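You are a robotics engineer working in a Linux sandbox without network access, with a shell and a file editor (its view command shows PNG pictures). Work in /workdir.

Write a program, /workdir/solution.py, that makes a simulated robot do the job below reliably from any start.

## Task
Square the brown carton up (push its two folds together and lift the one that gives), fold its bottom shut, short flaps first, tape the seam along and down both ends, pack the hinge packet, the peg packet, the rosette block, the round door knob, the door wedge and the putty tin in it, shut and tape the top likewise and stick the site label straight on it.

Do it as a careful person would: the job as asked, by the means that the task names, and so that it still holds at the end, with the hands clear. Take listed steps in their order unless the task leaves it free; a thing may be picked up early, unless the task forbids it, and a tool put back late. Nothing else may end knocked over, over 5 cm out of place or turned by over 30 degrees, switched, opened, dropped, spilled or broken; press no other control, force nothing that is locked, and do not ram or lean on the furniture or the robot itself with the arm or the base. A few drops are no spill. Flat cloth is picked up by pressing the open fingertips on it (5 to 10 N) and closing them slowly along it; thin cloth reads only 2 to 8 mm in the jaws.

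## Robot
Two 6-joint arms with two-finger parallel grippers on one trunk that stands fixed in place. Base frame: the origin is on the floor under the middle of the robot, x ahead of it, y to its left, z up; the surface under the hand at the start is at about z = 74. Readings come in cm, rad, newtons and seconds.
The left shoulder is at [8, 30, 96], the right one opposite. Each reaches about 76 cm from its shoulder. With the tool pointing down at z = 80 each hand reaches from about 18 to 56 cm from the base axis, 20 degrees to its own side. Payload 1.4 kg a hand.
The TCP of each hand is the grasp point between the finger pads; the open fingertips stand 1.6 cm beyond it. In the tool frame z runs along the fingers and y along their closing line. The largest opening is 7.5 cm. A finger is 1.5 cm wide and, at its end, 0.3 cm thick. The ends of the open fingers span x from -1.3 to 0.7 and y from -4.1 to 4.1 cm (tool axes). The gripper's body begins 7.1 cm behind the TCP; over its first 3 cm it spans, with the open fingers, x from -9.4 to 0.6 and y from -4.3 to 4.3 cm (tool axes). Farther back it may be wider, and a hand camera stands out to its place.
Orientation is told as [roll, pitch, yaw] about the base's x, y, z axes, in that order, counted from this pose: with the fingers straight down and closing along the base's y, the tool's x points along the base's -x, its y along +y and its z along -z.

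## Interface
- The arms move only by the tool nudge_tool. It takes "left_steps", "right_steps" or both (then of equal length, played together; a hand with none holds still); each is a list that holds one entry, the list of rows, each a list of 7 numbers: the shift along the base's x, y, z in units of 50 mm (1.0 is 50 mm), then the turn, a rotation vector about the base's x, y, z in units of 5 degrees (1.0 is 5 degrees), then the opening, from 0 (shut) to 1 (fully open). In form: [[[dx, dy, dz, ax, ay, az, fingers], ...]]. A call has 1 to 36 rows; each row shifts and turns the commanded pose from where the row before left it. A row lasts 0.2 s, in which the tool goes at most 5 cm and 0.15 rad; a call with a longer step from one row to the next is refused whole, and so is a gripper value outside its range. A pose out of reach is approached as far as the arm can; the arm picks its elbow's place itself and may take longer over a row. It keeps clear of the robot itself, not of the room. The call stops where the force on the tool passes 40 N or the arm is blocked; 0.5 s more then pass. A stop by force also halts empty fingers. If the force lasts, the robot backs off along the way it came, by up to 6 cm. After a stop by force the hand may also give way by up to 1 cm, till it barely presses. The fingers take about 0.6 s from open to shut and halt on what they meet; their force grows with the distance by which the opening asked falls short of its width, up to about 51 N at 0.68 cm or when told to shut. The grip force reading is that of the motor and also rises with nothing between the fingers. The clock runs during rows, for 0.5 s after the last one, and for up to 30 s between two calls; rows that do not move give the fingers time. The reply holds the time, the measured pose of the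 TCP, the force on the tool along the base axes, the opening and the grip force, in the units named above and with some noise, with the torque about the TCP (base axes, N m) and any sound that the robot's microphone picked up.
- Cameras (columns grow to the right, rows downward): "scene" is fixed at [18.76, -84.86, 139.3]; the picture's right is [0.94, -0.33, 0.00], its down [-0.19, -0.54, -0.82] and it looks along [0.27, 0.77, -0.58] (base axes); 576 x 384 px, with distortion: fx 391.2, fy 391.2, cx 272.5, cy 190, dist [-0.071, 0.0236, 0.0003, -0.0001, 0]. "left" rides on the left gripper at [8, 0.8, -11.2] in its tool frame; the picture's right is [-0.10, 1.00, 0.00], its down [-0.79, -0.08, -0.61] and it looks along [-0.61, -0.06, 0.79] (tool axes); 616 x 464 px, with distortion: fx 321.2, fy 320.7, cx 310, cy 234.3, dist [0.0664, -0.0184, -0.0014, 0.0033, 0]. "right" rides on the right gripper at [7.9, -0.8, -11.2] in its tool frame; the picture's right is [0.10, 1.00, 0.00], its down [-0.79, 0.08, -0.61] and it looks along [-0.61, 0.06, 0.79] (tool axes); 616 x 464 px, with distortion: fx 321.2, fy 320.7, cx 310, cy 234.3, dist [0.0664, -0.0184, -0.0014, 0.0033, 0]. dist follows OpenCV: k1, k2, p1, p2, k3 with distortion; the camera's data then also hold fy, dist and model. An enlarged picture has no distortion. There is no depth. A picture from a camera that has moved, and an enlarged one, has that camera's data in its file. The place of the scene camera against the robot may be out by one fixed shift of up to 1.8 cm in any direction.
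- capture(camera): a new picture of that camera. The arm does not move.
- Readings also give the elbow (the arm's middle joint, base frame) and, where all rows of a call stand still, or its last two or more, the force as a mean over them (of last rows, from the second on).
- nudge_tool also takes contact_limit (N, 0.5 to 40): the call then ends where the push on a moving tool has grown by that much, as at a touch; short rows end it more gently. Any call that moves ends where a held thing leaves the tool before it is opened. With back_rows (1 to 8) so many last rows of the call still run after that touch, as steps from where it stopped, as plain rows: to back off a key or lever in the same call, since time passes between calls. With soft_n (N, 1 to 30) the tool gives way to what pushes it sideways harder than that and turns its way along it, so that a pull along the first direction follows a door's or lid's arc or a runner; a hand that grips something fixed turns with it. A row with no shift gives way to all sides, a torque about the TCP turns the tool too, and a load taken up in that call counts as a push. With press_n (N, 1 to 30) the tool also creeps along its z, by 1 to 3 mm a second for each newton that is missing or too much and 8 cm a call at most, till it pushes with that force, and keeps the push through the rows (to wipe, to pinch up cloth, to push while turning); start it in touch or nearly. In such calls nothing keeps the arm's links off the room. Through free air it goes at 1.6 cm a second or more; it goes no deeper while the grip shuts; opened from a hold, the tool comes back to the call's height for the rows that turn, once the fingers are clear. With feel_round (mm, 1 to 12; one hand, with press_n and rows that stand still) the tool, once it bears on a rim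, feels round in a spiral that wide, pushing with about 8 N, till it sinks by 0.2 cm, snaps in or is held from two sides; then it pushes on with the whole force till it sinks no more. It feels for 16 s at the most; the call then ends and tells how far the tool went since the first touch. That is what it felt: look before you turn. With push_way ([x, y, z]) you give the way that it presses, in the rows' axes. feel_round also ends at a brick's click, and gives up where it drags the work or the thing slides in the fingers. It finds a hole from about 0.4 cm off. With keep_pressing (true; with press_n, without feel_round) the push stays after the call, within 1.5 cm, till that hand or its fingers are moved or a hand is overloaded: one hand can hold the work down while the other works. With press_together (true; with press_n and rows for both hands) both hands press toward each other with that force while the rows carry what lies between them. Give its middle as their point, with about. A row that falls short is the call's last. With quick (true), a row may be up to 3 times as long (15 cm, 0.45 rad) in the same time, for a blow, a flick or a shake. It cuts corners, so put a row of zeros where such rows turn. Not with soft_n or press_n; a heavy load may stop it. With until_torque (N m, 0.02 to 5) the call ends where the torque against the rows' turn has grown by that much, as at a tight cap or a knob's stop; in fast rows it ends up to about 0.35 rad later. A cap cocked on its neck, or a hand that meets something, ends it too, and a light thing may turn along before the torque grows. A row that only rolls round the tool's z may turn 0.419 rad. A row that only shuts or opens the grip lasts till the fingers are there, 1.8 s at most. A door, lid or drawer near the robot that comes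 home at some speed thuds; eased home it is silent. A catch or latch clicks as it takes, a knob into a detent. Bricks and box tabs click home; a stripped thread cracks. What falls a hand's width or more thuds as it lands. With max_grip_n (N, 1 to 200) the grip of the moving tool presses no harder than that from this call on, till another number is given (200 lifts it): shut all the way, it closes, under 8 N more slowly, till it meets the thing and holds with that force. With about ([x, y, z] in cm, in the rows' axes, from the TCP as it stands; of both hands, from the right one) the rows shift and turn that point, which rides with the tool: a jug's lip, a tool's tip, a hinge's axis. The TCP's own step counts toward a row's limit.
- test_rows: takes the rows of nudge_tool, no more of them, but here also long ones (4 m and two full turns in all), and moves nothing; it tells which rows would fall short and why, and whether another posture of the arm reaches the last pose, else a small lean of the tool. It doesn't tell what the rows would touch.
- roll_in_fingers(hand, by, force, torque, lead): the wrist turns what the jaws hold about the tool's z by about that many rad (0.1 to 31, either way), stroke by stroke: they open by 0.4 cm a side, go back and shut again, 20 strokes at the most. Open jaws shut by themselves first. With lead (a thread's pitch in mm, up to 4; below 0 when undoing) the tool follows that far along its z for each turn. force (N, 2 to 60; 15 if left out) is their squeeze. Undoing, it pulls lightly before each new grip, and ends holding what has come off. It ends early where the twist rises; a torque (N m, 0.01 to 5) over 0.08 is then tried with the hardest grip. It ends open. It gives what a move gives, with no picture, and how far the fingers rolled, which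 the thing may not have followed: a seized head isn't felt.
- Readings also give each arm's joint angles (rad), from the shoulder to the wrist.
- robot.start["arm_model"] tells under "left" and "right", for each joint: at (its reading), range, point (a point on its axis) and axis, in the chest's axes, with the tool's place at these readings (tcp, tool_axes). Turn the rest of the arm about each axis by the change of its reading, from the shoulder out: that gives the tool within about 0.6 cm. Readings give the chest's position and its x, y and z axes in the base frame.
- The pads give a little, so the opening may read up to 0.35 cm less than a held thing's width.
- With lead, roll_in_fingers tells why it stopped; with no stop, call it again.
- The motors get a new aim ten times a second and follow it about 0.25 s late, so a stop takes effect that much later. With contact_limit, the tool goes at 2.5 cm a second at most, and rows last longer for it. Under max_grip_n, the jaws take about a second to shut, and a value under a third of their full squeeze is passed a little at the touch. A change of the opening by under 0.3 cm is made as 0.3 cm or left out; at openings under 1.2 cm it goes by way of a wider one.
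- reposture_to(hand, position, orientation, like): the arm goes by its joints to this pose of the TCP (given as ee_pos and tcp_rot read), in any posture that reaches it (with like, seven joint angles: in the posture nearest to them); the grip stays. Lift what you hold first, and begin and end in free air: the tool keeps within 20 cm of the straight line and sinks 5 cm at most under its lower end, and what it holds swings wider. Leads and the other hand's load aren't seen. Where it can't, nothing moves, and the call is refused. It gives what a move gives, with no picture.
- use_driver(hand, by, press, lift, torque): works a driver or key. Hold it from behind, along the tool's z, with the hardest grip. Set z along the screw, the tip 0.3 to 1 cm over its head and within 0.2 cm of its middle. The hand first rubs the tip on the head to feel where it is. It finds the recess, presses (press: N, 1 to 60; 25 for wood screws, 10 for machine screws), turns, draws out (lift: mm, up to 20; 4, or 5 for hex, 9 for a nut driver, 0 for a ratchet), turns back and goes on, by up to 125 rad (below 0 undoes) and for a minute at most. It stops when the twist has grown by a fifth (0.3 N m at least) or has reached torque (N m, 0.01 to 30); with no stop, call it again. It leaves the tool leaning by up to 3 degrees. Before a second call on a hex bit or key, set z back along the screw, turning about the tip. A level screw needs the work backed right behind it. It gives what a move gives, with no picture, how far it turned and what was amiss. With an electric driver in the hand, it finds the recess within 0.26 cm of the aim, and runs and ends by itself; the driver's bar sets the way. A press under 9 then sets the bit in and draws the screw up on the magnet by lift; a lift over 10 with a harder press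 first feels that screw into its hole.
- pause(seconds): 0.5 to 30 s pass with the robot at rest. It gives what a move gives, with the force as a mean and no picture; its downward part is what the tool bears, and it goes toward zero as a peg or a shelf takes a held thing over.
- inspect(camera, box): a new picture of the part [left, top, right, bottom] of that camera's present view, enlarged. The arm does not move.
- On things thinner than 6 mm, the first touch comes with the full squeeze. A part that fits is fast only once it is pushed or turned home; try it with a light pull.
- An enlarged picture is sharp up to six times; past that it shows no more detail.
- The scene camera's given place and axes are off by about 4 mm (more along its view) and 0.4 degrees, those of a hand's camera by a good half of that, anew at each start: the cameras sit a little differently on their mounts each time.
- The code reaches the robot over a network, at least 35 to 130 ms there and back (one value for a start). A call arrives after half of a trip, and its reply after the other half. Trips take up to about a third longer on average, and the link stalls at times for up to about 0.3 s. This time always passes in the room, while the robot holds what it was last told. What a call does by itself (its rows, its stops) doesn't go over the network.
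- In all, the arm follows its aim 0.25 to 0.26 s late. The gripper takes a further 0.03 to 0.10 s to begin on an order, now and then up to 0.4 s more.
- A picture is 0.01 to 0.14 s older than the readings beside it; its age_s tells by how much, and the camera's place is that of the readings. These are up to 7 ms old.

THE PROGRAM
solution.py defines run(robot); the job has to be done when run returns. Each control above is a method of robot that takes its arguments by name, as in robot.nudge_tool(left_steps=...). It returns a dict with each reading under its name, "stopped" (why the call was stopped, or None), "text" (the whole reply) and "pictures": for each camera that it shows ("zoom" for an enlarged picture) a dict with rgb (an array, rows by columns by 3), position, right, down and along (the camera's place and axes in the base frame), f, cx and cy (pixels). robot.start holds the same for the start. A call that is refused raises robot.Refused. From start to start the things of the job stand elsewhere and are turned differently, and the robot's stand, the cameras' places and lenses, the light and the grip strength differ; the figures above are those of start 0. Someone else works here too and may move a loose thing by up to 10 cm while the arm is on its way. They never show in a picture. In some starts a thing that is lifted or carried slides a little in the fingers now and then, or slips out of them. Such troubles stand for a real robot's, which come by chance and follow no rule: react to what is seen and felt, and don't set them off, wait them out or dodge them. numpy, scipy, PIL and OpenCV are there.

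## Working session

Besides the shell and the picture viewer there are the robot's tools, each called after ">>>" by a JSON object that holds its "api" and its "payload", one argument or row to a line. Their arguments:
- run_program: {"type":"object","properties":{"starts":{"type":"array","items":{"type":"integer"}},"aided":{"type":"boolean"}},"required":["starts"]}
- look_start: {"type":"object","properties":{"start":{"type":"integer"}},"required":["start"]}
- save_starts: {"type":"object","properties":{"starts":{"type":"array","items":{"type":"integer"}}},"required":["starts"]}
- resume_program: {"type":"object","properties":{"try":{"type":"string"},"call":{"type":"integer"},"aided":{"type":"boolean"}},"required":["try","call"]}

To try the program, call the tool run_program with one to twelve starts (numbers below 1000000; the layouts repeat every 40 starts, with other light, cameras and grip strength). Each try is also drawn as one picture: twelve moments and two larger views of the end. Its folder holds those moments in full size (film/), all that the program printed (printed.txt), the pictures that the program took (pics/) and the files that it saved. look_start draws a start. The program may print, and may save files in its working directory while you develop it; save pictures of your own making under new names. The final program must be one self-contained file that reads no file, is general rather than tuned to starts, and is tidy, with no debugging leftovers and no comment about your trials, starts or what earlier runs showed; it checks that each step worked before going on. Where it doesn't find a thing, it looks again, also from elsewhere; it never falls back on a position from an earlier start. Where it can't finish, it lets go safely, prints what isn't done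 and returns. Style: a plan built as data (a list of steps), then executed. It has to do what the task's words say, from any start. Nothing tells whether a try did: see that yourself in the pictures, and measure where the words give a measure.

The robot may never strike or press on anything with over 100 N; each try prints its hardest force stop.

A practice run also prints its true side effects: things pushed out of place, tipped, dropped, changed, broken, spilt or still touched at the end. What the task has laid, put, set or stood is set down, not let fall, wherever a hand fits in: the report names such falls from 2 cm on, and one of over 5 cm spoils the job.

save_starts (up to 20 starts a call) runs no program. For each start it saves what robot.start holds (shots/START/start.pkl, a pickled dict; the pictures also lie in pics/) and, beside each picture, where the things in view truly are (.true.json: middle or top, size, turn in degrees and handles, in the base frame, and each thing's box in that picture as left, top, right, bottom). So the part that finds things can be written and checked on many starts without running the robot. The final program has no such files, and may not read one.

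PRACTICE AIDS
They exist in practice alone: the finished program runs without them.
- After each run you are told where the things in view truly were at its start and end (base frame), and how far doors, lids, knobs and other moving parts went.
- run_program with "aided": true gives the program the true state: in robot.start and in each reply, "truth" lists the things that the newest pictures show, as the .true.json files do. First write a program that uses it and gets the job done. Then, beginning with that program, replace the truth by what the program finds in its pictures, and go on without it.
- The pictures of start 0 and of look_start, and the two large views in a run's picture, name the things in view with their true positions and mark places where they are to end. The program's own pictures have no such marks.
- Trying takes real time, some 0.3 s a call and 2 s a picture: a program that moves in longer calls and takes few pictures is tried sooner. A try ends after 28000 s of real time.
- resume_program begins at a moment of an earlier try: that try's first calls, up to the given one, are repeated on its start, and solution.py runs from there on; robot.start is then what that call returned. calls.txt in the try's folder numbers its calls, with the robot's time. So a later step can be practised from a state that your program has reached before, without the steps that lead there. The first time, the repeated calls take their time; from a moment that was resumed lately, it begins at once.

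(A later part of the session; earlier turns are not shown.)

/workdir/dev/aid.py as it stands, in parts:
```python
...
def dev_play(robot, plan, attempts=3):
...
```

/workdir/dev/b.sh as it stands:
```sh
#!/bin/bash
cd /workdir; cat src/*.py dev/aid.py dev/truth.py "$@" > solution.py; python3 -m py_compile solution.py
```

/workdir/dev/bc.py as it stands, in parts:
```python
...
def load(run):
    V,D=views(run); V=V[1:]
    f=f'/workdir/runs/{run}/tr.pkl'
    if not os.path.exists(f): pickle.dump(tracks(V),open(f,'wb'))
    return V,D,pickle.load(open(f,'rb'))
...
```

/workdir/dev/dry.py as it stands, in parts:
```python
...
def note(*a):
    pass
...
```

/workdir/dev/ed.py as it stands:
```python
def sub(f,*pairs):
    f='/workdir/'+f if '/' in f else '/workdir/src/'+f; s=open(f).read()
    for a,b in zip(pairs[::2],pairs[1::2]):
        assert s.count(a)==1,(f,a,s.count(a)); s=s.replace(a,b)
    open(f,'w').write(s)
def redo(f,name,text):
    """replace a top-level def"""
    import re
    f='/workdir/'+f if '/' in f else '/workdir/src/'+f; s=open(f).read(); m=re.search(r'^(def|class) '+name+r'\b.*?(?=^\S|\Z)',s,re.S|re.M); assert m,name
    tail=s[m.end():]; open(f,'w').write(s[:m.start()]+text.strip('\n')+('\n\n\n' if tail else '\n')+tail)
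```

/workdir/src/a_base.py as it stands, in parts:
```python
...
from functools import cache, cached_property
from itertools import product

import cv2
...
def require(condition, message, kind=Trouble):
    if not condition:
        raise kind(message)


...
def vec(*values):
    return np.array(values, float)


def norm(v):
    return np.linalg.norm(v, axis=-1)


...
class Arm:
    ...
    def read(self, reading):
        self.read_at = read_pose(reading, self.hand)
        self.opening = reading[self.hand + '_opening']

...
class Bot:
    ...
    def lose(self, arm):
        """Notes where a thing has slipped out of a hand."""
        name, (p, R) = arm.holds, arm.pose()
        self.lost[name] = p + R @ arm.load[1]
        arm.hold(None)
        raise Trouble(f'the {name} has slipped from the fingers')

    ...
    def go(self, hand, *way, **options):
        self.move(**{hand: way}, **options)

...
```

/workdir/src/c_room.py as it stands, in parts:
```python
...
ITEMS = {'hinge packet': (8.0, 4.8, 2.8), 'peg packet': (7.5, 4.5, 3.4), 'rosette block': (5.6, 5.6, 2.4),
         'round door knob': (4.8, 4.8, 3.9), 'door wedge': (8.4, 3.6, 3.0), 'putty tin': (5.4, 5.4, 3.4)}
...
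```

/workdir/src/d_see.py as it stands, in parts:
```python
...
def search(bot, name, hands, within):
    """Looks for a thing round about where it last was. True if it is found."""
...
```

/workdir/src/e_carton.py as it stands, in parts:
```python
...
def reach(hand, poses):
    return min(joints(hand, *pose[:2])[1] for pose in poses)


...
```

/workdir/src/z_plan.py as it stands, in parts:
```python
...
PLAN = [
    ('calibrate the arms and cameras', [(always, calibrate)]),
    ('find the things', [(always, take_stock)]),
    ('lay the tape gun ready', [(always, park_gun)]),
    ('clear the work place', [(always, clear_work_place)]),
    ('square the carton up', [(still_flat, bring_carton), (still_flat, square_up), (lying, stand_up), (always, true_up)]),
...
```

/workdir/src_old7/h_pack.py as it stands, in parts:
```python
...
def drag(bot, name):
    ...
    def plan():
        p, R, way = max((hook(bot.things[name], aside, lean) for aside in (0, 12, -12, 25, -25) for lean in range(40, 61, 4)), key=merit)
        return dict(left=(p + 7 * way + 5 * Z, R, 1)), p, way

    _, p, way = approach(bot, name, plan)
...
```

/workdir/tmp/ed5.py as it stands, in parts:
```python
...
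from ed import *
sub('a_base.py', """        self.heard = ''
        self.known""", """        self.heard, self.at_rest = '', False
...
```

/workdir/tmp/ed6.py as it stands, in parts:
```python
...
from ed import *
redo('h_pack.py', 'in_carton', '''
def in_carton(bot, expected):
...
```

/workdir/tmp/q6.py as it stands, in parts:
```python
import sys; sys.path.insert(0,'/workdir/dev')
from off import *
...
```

```bash
cd /workdir; for d in runs/128_*; do echo $d; sed -n '/take_stock/,$p' $d/log.txt | grep -v "^\[low\|sunk\|<shut\|<down" | sed "s/'name': '[a-z ]*', //; s/'size.*'yaw'//; s/, 'foot.*//" | cut -c1-170; done
```

```text
runs/128_start242
== 1 take_stock t=83.2 call=46 cpu=30 mb=394
   seen putty tin [75.4 53. ] 0 m=0.11[ 0.82  0.73 15.14] | err [0.7 0.7] 0
SHOVED putty tin 73.15
== 2 shove t=130.6 call=53 cpu=0 mb=394
FAR putty tin [75.45 52.98 75.7 ] 73.15 {'centre': [77.2, 50.5, 75.7], : 25.0, 'tilt': 0
drag putty tin (0, 60, -3.5) -0.48
   seen putty tin [75.  52.9] 0 m=0.09[ 0.77  0.57 12.2 ] | err [0.2 0.6] 0
drag putty tin (0, 60, -3.5) 0.35
[over] t=143 l p=[72.9 52.  79.7] dp=[-0.1 -0.2 -0.5] dR=[-1.  1. -0.] P=[ 0.9  0.5 -0.8] op=2.23 q=[-18  76  42   3  90   0] lag=[ 0  1  0  1 -1  1]
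[drawn] t=149 l p=[64.2 49.1 75.8] dp=[-1.2 -0.6 -2.4] dR=[-2.  4. -0.] P=[-1.5 -0.2 -1.4] op=2.23 q=[-18  60  85 -20  90   0] lag=[ 0  0  2  1 -1  1]
   seen putty tin [75.2 52.4] 0 m=0.12[ 0.79  0.77 14.22] | err [0.3 0.1] 0
FAR putty tin [75.19 52.4  75.7 ] 72.73 {'centre': [77.3, 50.5, 75.7], : 25.0, 'tilt': 0
drag putty tin (0, 60, -3.5) 0.35
   seen putty tin [75.  52.4] 0 m=0.10[ 0.8   0.58 12.34] | err [0.1 0.1] 0
drag putty tin (0, 60, -3.5) 0.35
[over] t=168 l p=[72.5 51.8 79.2] dp=[-0.4  0.  -1. ] dR=[-0.  2.  0.] P=[-0.8 -0.3  0.4] op=2.3 q=[-18  76  43   2  90   0] lag=[ 0  1  2  1  1 -1]
[drawn] t=175 l p=[64.  49.4 75.8] dp=[-1.4  0.1 -2.4] dR=[-1.  5.  0.] P=[-2.9 -1.5 -0.6] op=2.3 q=[-18  59  85 -20  90  -1] lag=[0 0 2 2 0 0]
   seen putty tin [75.9 53.1] 0 m=0.11[ 0.78  0.75 14.15] | err [1.1 0.8] 0
FAR putty tin [75.93 53.07 75.7 ] 73.64 {'centre': [77.3, 50.5, 75.7], : 25.0, 'tilt': 0
drag putty tin (0, 60, -3.5) -1.47
   seen putty tin [75.1 52.9] 0 m=0.06[ 0.79  0.51 12.55] | err [0.2 0.6] 0
drag putty tin (0, 60, -3.5) 0.22
[over] t=193 l p=[72.7 51.9 79.1] dp=[-0.4 -0.3 -1.1] dR=[-1.  2. -0.] P=[ 0.8  0.4 -1.4] op=2.19 q=[-18  77  40   5  90   0] lag=[ 0  1  0  1 -1  1]
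[drawn] t=200 l p=[64.4 49.1 75.7] dp=[-1.1 -0.7 -2.5] dR=[-2.  4. -0.] P=[-3.  -0.8 -1.7] op=2.19 q=[-18  60  84 -19  89   1] lag=[0 0 3 3 0 0]
   seen putty tin [76.1 52.8] 0 m=0.11[ 0.78  0.73 14.12] | err [1.1 0.5] 0
FAR putty tin [76.15 52.79 75.7 ] 73.76 {'centre': [77.5, 50.5, 75.7], : 23.0, 'tilt': 0
drag putty tin (0, 60, -3.5) -1.7
   seen putty tin [75.5 52.5] 0 m=0.08[ 0.81  0.54 13.63] | err [0.4 0.2] 0
drag putty tin (0, 60, -3.5) -0.2
[over] t=220 l p=[73.5 51.7 80.4] dp=[ 0.  -0.1  0.2] dR=[-0.  1. -0.] P=[ 1.7  0.7 -1.7] op=2.24 q=[-18  78  38   5  90   0] lag=[ 0 -1 -1 -1  1 -1]
   !! t=223 stopped in row 13 (left hand): the force on the tool passed its limit at 40 N (the readings are from after the stop); the commanded pose is now the measured o
FAILED in 3 back t=223 call=91 Trouble('a move was stopped')  | send:305 < send:2623 < move:349 < go:387 < drag:2238 < bring_nearer:2255 < back:2805
[fail] t=223 l p=[71.  51.2 75.8] dp=[0. 0. 0.] dR=[0. 0. 0.] P=[0. 0. 0.] op=2.24 q=[-18  76  50  -1  90   0] lag=[0 0 0 0 0 0]
[fail] t=223 r p=[ 25.9 -40.6  98.7] dp=[0. 0. 0.] dR=[0. 0. 0.] P=[0. 0. 0.] op=7.5 q=[-24 -16 116  64  90 -20] lag=[0 0 0 0 0 0]
   seen xy=[51.7 11.7] yaw=1 skew=-87 up=[0 0 0 0] m=0.12[  0.58   0.97 270.32] | err [-0.2 -0.1] -0 sk 1 fl [0 0 0 0] lo [0 0 0 0]
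== -1 recover t=239.3 call=99 cpu=2 mb=484
FAR putty tin [75.45 52.51 75.7 ] 73.01 {'centre': [78.4, 50.7, 75.7], : 22.0, 'tilt': 0
drag putty tin (0, 60, -3.5) -0.2
   seen putty tin [76.2 53.1] 0 m=0.10[ 0.8   0.57 13.66] | err [0.2 0.6] 0
drag putty tin (0, 60, -3.5) -1.95
[over] t=255 l p=[74.1 52.4 80.1] dp=[-0.1  0.  -0.1] dR=[ 0. -0. -0.] P=[-2.9 -1.   0.3] op=2.28 q=[-18  82  31   7  90   0] lag=[ 0  4 -6  5 -1 -1]
[drawn] t=261 l p=[66.  49.9 75.8] dp=[-0.6 -0.  -2.4] dR=[-1.  4. -0.] P=[-2.1 -1.  -1.5] op=2.28 q=[-18  63  77 -16  89  -1] lag=[0 0 2 2 0 0]
   seen putty tin [76.7 53.3] 0 m=0.11[ 0.77  0.74 14.03] | err [0.8 0.7] 0
FAR putty tin [76.73 53.25 75.7 ] 74.45 {'centre': [78.4, 50.7, 75.7], : 22.0, 'tilt': 0
drag putty tin (0, 60, -3.5) -3.09
   seen putty tin [76.2 53.1] 0 m=0.08[ 0.81  0.54 16.17] | err [0.2 0.5] 0
drag putty tin (0, 60, -3.5) -1.97
   !! t=283 stopped in row 2 (left hand): the arm was blocked; the commanded pose is now the measured one || stopped in row 2 (left hand): the arm was blocked; the comman
[over] t=283 l p=[74.  51.9 80.6] dp=[-0.2 -0.5  0.4] dR=[-1.  1. -0.] P=[ 2.1  1.1 -2.6] op=2.28 q=[-18  81  30  10  90   0] lag=[ 0  2 -3  3 -1  1]
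   !! t=285 stopped in row 6 (left hand): the force on the tool passed its limit at 40 N (the readings are from after the stop); the commanded pose is now the measured on
FAILED in 3 back t=285 call=119 Trouble('a move was stopped')  | send:305 < send:2623 < move:349 < go:387 < drag:2238 < bring_nearer:2255 < back:2805
[fail] t=285 l p=[72.4 51.3 74.8] dp=[0. 0. 0.] dR=[0. 0. 0.] P=[0. 0. 0.] op=2.28 q=[-18  85  33   8  90   0] lag=[0 0 0 0 0 0]
[fail] t=285 r p=[38.1 -7.8 98.4] dp=[0. 0. 0.] dR=[0. 0. 0.] P=[0. 0. 0.] op=7.5 q=[ 32   7  99  44  77 -20] lag=[0 0 0 0 0 0]
   seen xy=[51.7 11.8] yaw=1 skew=-87 up=[0 0 0 0] m=0.12[  0.6    0.98 239.32] | err [-0.2  0.1] -0 sk 1 fl [0 0 0 0] lo [0 0 0 0]
== -1 recover t=301.9 call=127 cpu=2 mb=484
FAR putty tin [76.21 53.06 75.7 ] 73.89 {'centre': [79.0, 50.8, 75.7], : 22.0, 'tilt': 0
drag putty tin (0, 60, -3.5) -1.97
   seen putty tin [76.8 53.2] 0 m=0.09[ 0.67  0.63 12.54] | err [0.2 0.5] 0
drag putty tin (0, 60, -3.5) -3.19
[over] t=318 l p=[76.  53.1 86.1] dp=[1.2 0.5 5.9] dR=[ 2. -7.  0.] P=[ 4.4  1.3 -7.4] op=2.24 q=[-18  81  24   8  90   0] lag=[ 0  9 -7  9  1  1]
   !! t=319 stopped in row 2 (left hand): the force on the tool passed its limit at 40 N (the readings are from after the stop); the commanded pose is now the measured on
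FAILED in 3 back t=319 call=135 Trouble('a move was stopped')  | send:305 < send:2623 < move:349 < go:387 < drag:2238 < bring_nearer:2255 < back:2805
[fail] t=319 l p=[75.  52.6 82.6] dp=[0. 0. 0.] dR=[0. 0. 0.] P=[0. 0. 0.] op=2.24 q=[-18  81  28   7  90   0] lag=[0 0 0 0 0 0]
[fail] t=319 r p=[37.8 -7.9 98.4] dp=[0. 0. 0.] dR=[0. 0. 0.] P=[0. 0. 0.] op=7.5 q=[ 32   7  99  44  78 -21] lag=[0 0 0 0 0 0]
GAVE UP back Trouble('a move was stopped')
runs/128_start249
== 1 take_stock t=81.5 call=46 cpu=32 mb=384
   seen peg packet [77.2 48.1] 104 m=0.11[ 0.79  0.7  25.67] | err [0.6 0.2] -1
SHOVED peg packet 73.48
== 2 shove t=127.6 call=53 cpu=0 mb=389
FAR peg packet [77.2  48.14 75.7 ] 73.48 {'centre': [77.8, 48.3, 75.7], : -75.0, 'tilt': 0
drag peg packet (0, 60, -3.5) 0.06
   seen peg packet [76.9 48. ] 103 m=0.11[ 0.84  0.64 25.18] | err [0.3 0.1] -2
drag peg packet (0, 60, -3.5) 0.35
[over] t=138 l p=[74.4 47.3 80.1] dp=[ 0.1 -0.  -0.1] dR=[ 1. -1.  0.] P=[-0.9  0.   0.4] op=2.25 q=[-14  75  45  -1  91   0] lag=[ 0  2 -2  2  0  0]
[drawn] t=144 l p=[65.  45.  75.4] dp=[-1.6 -0.4 -2.8] dR=[-0.  5.  0.] P=[-1.6 -0.3 -0.2] op=2.25 q=[-14  59  86 -21  91   0] lag=[ 0 -1  1  1  0  0]
   seen peg packet [77.2 48.2] 104 m=0.11[ 0.79  0.73 25.24] | err [0.6 0.2] -1
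FAR peg packet [77.23 48.19 75.7 ] 73.52 {'centre': [77.8, 48.3, 75.7], : -75.0, 'tilt': 0
drag peg packet (0, 60, -3.5) -0.02
   seen peg packet [76.9 48.2] 103 m=0.11[ 0.86  0.62 24.46] | err [0.3 0.2] -2
drag peg packet (0, 60, -3.5) 0.35
[over] t=161 l p=[74.5 47.9 80.7] dp=[0.1 0.4 0.5] dR=[ 0. -1. -0.] P=[-0.1 -0.2 -0.3] op=2.3 q=[-15  75  43   1  90   0] lag=[ 0  2 -2  2  0  1]
[drawn] t=168 l p=[65.2 45.5 75.4] dp=[-1.3 -0.1 -2.8] dR=[-2.  5.  0.] P=[-3.6 -1.2  1.3] op=2.3 q=[-15  60  84 -20  89   0] lag=[ 0 -1  2  1  0  1]
   seen peg packet [77.7 48.6] 105 m=0.11[ 0.75  0.7  25.27] | err [1.  0.7] -0
FAR peg packet [77.66 48.63 75.7 ] 74.04 {'centre': [77.8, 48.3, 75.7], : -75.0, 'tilt': 0
drag peg packet (0, 60, -3.5) -1.06
   seen peg packet [77.  48.4] 104 m=0.11[ 0.83  0.65 24.47] | err [0.3 0.5] -1
drag peg packet (0, 60, -3.5) 0.35
[over] t=185 l p=[74.1 47.7 79.3] dp=[-0.2 -0.1 -0.9] dR=[-0.  1.  0.] P=[-1.9 -0.3  1.8] op=2.28 q=[-15  77  42   3  90   0] lag=[ 0 -2  1 -1  1 -1]
[drawn] t=191 l p=[65.3 45.5 75.4] dp=[-1.3 -0.2 -2.8] dR=[-1.  5.  0.] P=[-4.6 -1.2  1.9] op=2.28 q=[-14  60  84 -20  91   0] lag=[ 0 -1  2  1  0  0]
   seen peg packet [77.5 48.1] 104 m=0.11[ 0.76  0.71 25.29] | err [0.8 0.2] -1
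FAR peg packet [77.46 48.1  75.7 ] 73.72 {'centre': [77.8, 48.3, 75.7], : -75.0, 'tilt': 0
drag peg packet (0, 60, -3.5) -0.44
   seen peg packet [77.  48.1] 103 m=0.11[ 0.83  0.71 24.52] | err [0.3 0.1] -2
drag peg packet (0, 60, -3.5) 0.35
[over] t=210 l p=[74.1 47.1 79.1] dp=[-0.2 -0.3 -1.1] dR=[-1.  1. -0.] P=[-2.  -0.2  2. ] op=2.21 q=[-14  77  43   2  89   0] lag=[ 0 -2  1 -1  0  1]
[drawn] t=216 l p=[65.1 44.8 75.5] dp=[-1.5 -0.6 -2.7] dR=[-2.  4. -0.] P=[-3.  -0.4  0.5] op=2.21 q=[-14  59  86 -20  89   0] lag=[ 0 -1  1  2  0  0]
   seen peg packet [77.6 48.4] 104 m=0.10[ 0.73  0.71 25.27] | err [0.9 0.4] -1
== 3 back t=222.8 call=92 cpu=12 mb=424
== 4 let_go t=229.5 call=97 cpu=0 mb=424
ALL DONE
runs/128_start258
== 1 take_stock t=76.6 call=46 cpu=30 mb=381
   seen round door knob [70.9 64. ] 0 m=0.10[ 0.68  0.74 24.43] | err [0.5 0.4] 0
SHOVED round door knob 73.24
== 2 shove t=125.7 call=53 cpu=0 mb=391
FAR round door knob [70.86 64.03 75.95] 73.24 {'centre': [74.2, 60.0, 76.0], : -9.0, 'tilt': 0
drag round door knob (-12, 60, -3.5) -0.69
   seen round door knob [71.  64.2] 0 m=0.07[ 0.4   0.68 24.79] | err [0.6 0.6] 0
drag round door knob (-12, 60, -3.5) -1.17
[over] t=138 l p=[67.4 63.  77.4] dp=[-1.2 -0.5 -3.3] dR=[-2.  4.  1.] P=[-2.  -1.1  3.1] op=2.28 q=[-31  81  35   9  77  -7] lag=[ 0 -2  0  1 -1  0]
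[drawn] t=144 l p=[59.5 60.5 75.3] dp=[-1.4 -0.9 -3.4] dR=[-3.  5. -1.] P=[-3.1 -1.1  0.5] op=2.28 q=[-33  62  80 -15  75 -10] lag=[-1 -1  2  1  0  0]
   seen round door knob [71.9 64. ] 0 m=0.09[ 0.54  0.74 21.91] | err [0.9 0.2] 0
FAR round door knob [71.85 63.96 75.95] 74.1 {'centre': [74.8, 60.1, 76.0], : -11.0, 'tilt': 0
drag round door knob (0, 60, -3.5) -2.22
   seen round door knob [71.8 64.1] 0 m=0.07[ 0.45  0.68 25.35] | err [0.9 0.3] 0
drag round door knob (0, 60, -3.5) -2.29
[over] t=162 l p=[70.3 63.2 83. ] dp=[0.4 0.2 2.3] dR=[ 1. -1. -0.] P=[ 5.3  2.5 -5.2] op=2.24 q=[-27  82  26  11  90   0] lag=[ 1  1  1  2 -1 -1]
   !! t=164 stopped in row 7 (left hand): the force on the tool passed its limit at 40 N (the readings are from after the stop); the commanded pose is now the measured on
FAILED in 3 back t=164 call=70 Trouble('a move was stopped')  | send:305 < send:2623 < move:349 < go:387 < drag:2238 < bring_nearer:2255 < back:2805
[fail] t=164 l p=[69.2 62.8 78.8] dp=[0. 0. 0.] dR=[0. 0. 0.] P=[0. 0. 0.] op=2.24 q=[-27  84  27  11  90  -1] lag=[0 0 0 0 0 0]
[fail] t=164 r p=[ 25.8 -40.9  98.6] dp=[0. 0. 0.] dR=[0. 0. 0.] P=[0. 0. 0.] op=7.51 q=[-25 -15 116  64  90 -20] lag=[0 0 0 0 0 0]
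   seen xy=[41.8 11.7] yaw=6 skew=-88 up=[0 0 0 0] m=0.12[  0.64   0.98 254.15] | err [-0.1 -0.1] -0 sk 0 fl [0 0 0 0] lo [0 0 0 0]
== -1 recover t=178.9 call=79 cpu=2 mb=471
FAR round door knob [71.84 64.06 75.95] 74.13 {'centre': [74.8, 60.1, 76.0], : -11.0, 'tilt': 0
drag round door knob (0, 60, -3.5) -2.29
   seen round door knob [71.5 64.5] 0 m=0.07[ 0.45  0.68 22.86] | err [0.5 0.7] 0
drag round door knob (0, 60, -3.5) -2.18
[over] t=193 l p=[70.1 63.7 81.8] dp=[0.5 0.2 1.1] dR=[ 1. -2. -0.] P=[-3.1 -1.6  0. ] op=2.24 q=[-28  82  27   9  89   0] lag=[ 0  3 -3  5  0  1]
   !! t=195 stopped in row 9 (left hand): the force on the tool passed its limit at 40 N (the readings are from after the stop); the commanded pose is now the measured on
FAILED in 3 back t=195 call=87 Trouble('a move was stopped')  | send:305 < send:2623 < move:349 < go:387 < drag:2238 < bring_nearer:2255 < back:2805
[fail] t=195 l p=[67.8 62.4 75. ] dp=[0. 0. 0.] dR=[0. 0. 0.] P=[0. 0. 0.] op=2.24 q=[-28  86  28  12  89   0] lag=[0 0 0 0 0 0]
[fail] t=195 r p=[27.9 -8.1 97.6] dp=[0. 0. 0.] dR=[0. 0. 0.] P=[0. 0. 0.] op=7.51 q=[ 43 -10 117  43  83 -10] lag=[0 0 0 0 0 0]
   seen xy=[41.8 11.8] yaw=6 skew=-88 up=[0 0 0 0] m=0.12[  0.64   0.98 253.67] | err [-0.1 -0. ] -0 sk 0 fl [0 0 0 0] lo [0 0 0 0]
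== -1 recover t=210.2 call=95 cpu=2 mb=482
FAR round door knob [71.53 64.48 75.95] 74.05 {'centre': [74.8, 60.1, 76.0], : -11.0, 'tilt': 0
drag round door knob (0, 60, -3.5) -2.18
   seen round door knob [71.9 64.6] 0 m=0.07[ 0.43  0.67 24.92] | err [0.9 0.8] 0
drag round door knob (0, 60, -3.5) -2.86
[over] t=225 l p=[71.  64.4 83.8] dp=[1.  0.8 3.1] dR=[ 3. -5.  0.] P=[-2.2 -1.6 -3. ] op=2.24 q=[-28  85  21   9  90   0] lag=[ 1  5 -3  7 -1  0]
   !! t=227 stopped in row 4 (left hand): the force on the tool passed its limit at 40 N (the readings are from after the stop); the commanded pose is now the measured on
FAILED in 3 back t=227 call=103 Trouble('a move was stopped')  | send:305 < send:2623 < move:349 < go:387 < drag:2238 < bring_nearer:2255 < back:2805
[fail] t=227 l p=[70.2 64.1 81.2] dp=[0. 0. 0.] dR=[0. 0. 0.] P=[0. 0. 0.] op=2.24 q=[-28  85  24   9  90  -1] lag=[0 0 0 0 0 0]
[fail] t=227 r p=[27.8 -8.1 97.8] dp=[0. 0. 0.] dR=[0. 0. 0.] P=[0. 0. 0.] op=7.51 q=[ 43 -11 117  42  83 -10] lag=[0 0 0 0 0 0]
GAVE UP back Trouble('a move was stopped')
runs/128_start259
== 1 take_stock t=77.3 call=46 cpu=35 mb=395
   seen door wedge [77.6 45.5] 37 m=0.12[ 0.77  0.78 23.27] | err [-0.1  0.4] -1
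SHOVED door wedge 73.26
== 2 shove t=124.2 call=53 cpu=0 mb=403
FAR door wedge [77.6  45.51 75.5 ] 73.26 {'centre': [78.9, 45.5, 75.5], : 38.0, 'tilt': 0
drag door wedge (0, 60, -3.5) -0.66
   seen door wedge [77.7 45.2] 37 m=0.07[ 0.77  0.54 17.72] | err [-0.   0.1] -1
drag door wedge (-12, 60, -3.5) -0.64
[over] t=135 l p=[74.5 44.2 79.7] dp=[0.1 0.  0.3] dR=[ 1. -0.  0.] P=[ 1.2  0.3 -1. ] op=2.28 q=[-11  74  48  -2  91   0] lag=[ 0  1 -1  1  0 -1]
[drawn] t=141 l p=[65.2 44.1 75.2] dp=[-1.2 -0.  -2.3] dR=[-0.  4. -0.] P=[-2.5 -0.4 -0. ] op=2.28 q=[-14  60  86 -22  89  -2] lag=[ 0 -1  2  1  0  0]
   seen door wedge [77.3 45.6] 37 m=0.10[ 0.7   0.74 21.49] | err [-0.4  0.5] -1
FAR door wedge [77.31 45.6  75.5 ] 73.0 {'centre': [78.9, 45.5, 75.5], : 38.0, 'tilt': 0
drag door wedge (0, 60, -3.5) -0.18
   seen door wedge [77.8 45.2] 37 m=0.07[ 0.77  0.53 17.75] | err [0.  0.1] -1
drag door wedge (-12, 60, -3.5) -0.63
[over] t=158 l p=[74.5 44.2 79.5] dp=[0. 0. 0.] dR=[0. 0. 0.] P=[ 1.2  0.2 -0.8] op=2.28 q=[-11  74  48  -2  91   1] lag=[ 0 -1  1 -1  0  0]
[drawn] t=164 l p=[65.  44.  75.1] dp=[-1.4 -0.1 -2.4] dR=[-1.  5. -0.] P=[-1.1 -0.  -1.2] op=2.28 q=[-13  60  87 -22  89  -1] lag=[-1  0  2  1  0 -1]
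   seen door wedge [77.7 45.7] 37 m=0.11[ 0.7   0.78 21.43] | err [-0.1  0.5] -1
FAR door wedge [77.68 45.66 75.5 ] 73.37 {'centre': [78.9, 45.5, 75.5], : 38.0, 'tilt': 0
drag door wedge (-12, 60, -3.5) -0.73
   seen door wedge [78.1 45.4] 29 m=0.08[ 0.57  0.62 17.79] | err [0.4 0.3] -8
drag door wedge (-12, 60, -3.5) -1.78
[over] t=181 l p=[75.5 44.5 80.1] dp=[ 0.3 -0.   0.9] dR=[ 0. -0. -0.] P=[ 5.7  1.  -4.4] op=2.26 q=[-14  79  35   6  78  -7] lag=[ 0  2  3  0 -1 -1]
[drawn] t=188 l p=[69.4 45.  81.5] dp=[2.1 0.5 4.2] dR=[ 3. -6. -0.] P=[ 2.7  1.  -9.8] op=2.26 q=[-16  59  80 -24  76  -9] lag=[-1  4  4  6 -1  0]
   seen door wedge [77.8 45.2] 37 m=0.11[ 0.7   0.78 21.54] | err [0.1 0.1] -1
FAR door wedge [77.84 45.22 75.5 ] 73.43 {'centre': [78.9, 45.5, 75.5], : 38.0, 'tilt': 0
drag door wedge (-12, 60, -3.5) -0.64
   seen door wedge [77.9 45.7] 37 m=0.03[ 0.7   0.48 18.71] | err [0.1 0.5] -0
drag door wedge (-12, 60, -3.5) -0.73
[over] t=205 l p=[74.1 44.5 78.3] dp=[-0.3 -0.1 -1.2] dR=[-1.  1. -0.] P=[ 0.5  0.1 -0.1] op=2.28 q=[-15  77  44   1  77  -7] lag=[ 0 -2  2 -2  0  0]
[drawn] t=211 l p=[65.2 44.2 75.3] dp=[-1.3 -0.3 -2.2] dR=[-1.  4. -0.] P=[-0.8  0.3 -2.2] op=2.28 q=[-17  60  85 -20  75  -9] lag=[-1  0  2  1  0  0]
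   seen door wedge [77.4 45.1] 36 m=0.11[ 0.69  0.78 21.38] | err [-0.3  0. ] -2
== 3 back t=218.2 call=93 cpu=11 mb=437
== 4 let_go t=224.7 call=98 cpu=0 mb=437
ALL DONE
runs/128_start263
== 1 take_stock t=79.2 call=46 cpu=41 mb=436
   seen hinge packet [65.8 45.1] 14 m=0.13[ 0.87  0.8  16.79] | err [0.5 0.5] -0
SHOVED hinge packet 61.71
== 2 shove t=129.0 call=53 cpu=0 mb=440
FAR hinge packet [65.83 45.11 75.4 ] 61.71 {'centre': [65.6, 46.2, 75.4], : -165.0, 'tilt': 0
set by hinge packet (0, 35, 0.0) 0 [36.07 40.94 75.4 ] 20
   seen hinge packet [66.4 44.9] 14 m=0.13[ 0.93  0.8  22.95] | err [1.1 0.3] -0
FAR hinge packet [36.07 40.94 75.4 ] 32.0 {'centre': [35.5, 41.7, 75.4], : -159.0, 'tilt': 0
== 3 back t=163.6 call=78 cpu=1 mb=443
== 4 let_go t=170.4 call=82 cpu=0 mb=443
ALL DONE
```

```bash
cd /workdir; cat > tmp/ed7.py <<'E'
import sys,re; sys.path.insert(0,'/workdir/dev')
from ed import *
old=open('/workdir/src_old7/h_pack.py').read()
for n in ('hook','drag'):
    redo('h_pack.py', n, re.search(r'^def '+n+r'\b.*?(?=^\S|\Z)',old,re.S|re.M)[0])
sub('h_pack.py', """for lean in range(40, 61, 4)), key=merit)
""", """for lean in range(40, 61, 4)), key=merit)
        require(reach('left', [(p, R)]) > -0.1, f'the {name} lies out of reach')
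""")
sub('a_base.py', "from itertools import product\n", "")
E
python3 tmp/ed7.py; diff src/h_pack.py src_old7/h_pack.py | head -50; cat > dev/x16.py <<'E'
import os
START = int(re.findall(r'start(\d+)', os.getcwd())[-1]) if 'start' in os.getcwd() else -1
note('cwd', os.getcwd())
_approach = approach
def approach(bot, name, plan, refine=True):
    out = _approach(bot, name, plan, refine)
    if bot.left.holds in ITEMS and START in DROPS and sum(n not in bot.things for n in ITEMS) == DROPS[START] and not bot.known.get('dropped'):
        bot.known['dropped'] = True; note('DROP', bot.left.holds)
        bot.go('left', (None, None, 1), rest=3); bot.lose(bot.left)
    return out
DROPS = {252: 2, 254: 4, 260: 5}
def run(robot): dev_play(robot, PLAN, 4)
E
dev/b.sh dev/x16.py; ls runs/128_start242
```

```text
231,251d230
<     bot.known['packed'] = way_in(bot.things['carton'], name, grip)[1]
< 
< 
< def in_carton(bot, expected):
<     """Looks down into the open carton for a thing: where it is expected, then all over the bottom. True if it is there."""
<     box, views = bot.things['carton'], []
<     for aside in (0, 25, -25):
<         views += watch(bot, 'carton', ['left'], aside, 10, 32)
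<         thing, merit = fit(expected, views, [1.5, 1.5, 8], [box])
<         note('   inside', expected.name, merit, merit.parts, thing.centre - expected.centre); spy_view(views[-1], thing)
<         if merit > 0:
<             break
<     else:
<         thing, merit = Survey(views, True).seek(expected.name, [], bot.known['edges'], box.place, LONG)
<         note('   anywhere', expected.name, merit, thing.centre - box.place, thing.tilt); spy_view(views[-1], thing)
<     return merit > 0 and box.block().distance(thing.centre) < 0
< 
< 
< def check_packed(bot):
<     thing = bot.known['packed']
<     require(in_carton(bot, thing), f'the {thing.name} is not seen in the carton', Doubt)
281d259
<         require(reach('left', [(p, R)]) > -0.1, f'the {name} lies out of reach')
calls.txt
film
film.png
index.pkl
lag.txt
log.txt
pics
printed.txt
solution.py
state.pkl
views.pkl
```

```bash
cd /workdir; cat > dev/x16.py <<'E'
LAY = pickle.load(open('/workdir/tmp/layouts.pkl', 'rb')); START = [-1]
_approach = approach
def approach(bot, name, plan, refine=True):
    out = _approach(bot, name, plan, refine)
    if bot.left.holds in ITEMS and sum(n not in bot.things for n in ITEMS) == DROPS.get(START[0]) and not bot.known.get('dropped'):
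        bot.known['dropped'] = True; note('DROP', bot.left.holds)
        bot.go('left', (None, None, 0.99), rest=3); bot.lose(bot.left)
    return out
DROPS = {12: 2, 14: 4, 20: 5}
def run(robot):
    T = {t['name']: t for t in robot.start['truth']}
    START[0] = min(LAY, key=lambda k: sum(norm(vec(*T[n]['centre']) - LAY[k][0][n]['centre']) for n in ITEMS if n in T)); note('layout', START[0])
    dev_play(robot, PLAN, 4)
E
dev/b.sh dev/x16.py
```

```text
(no output)
```

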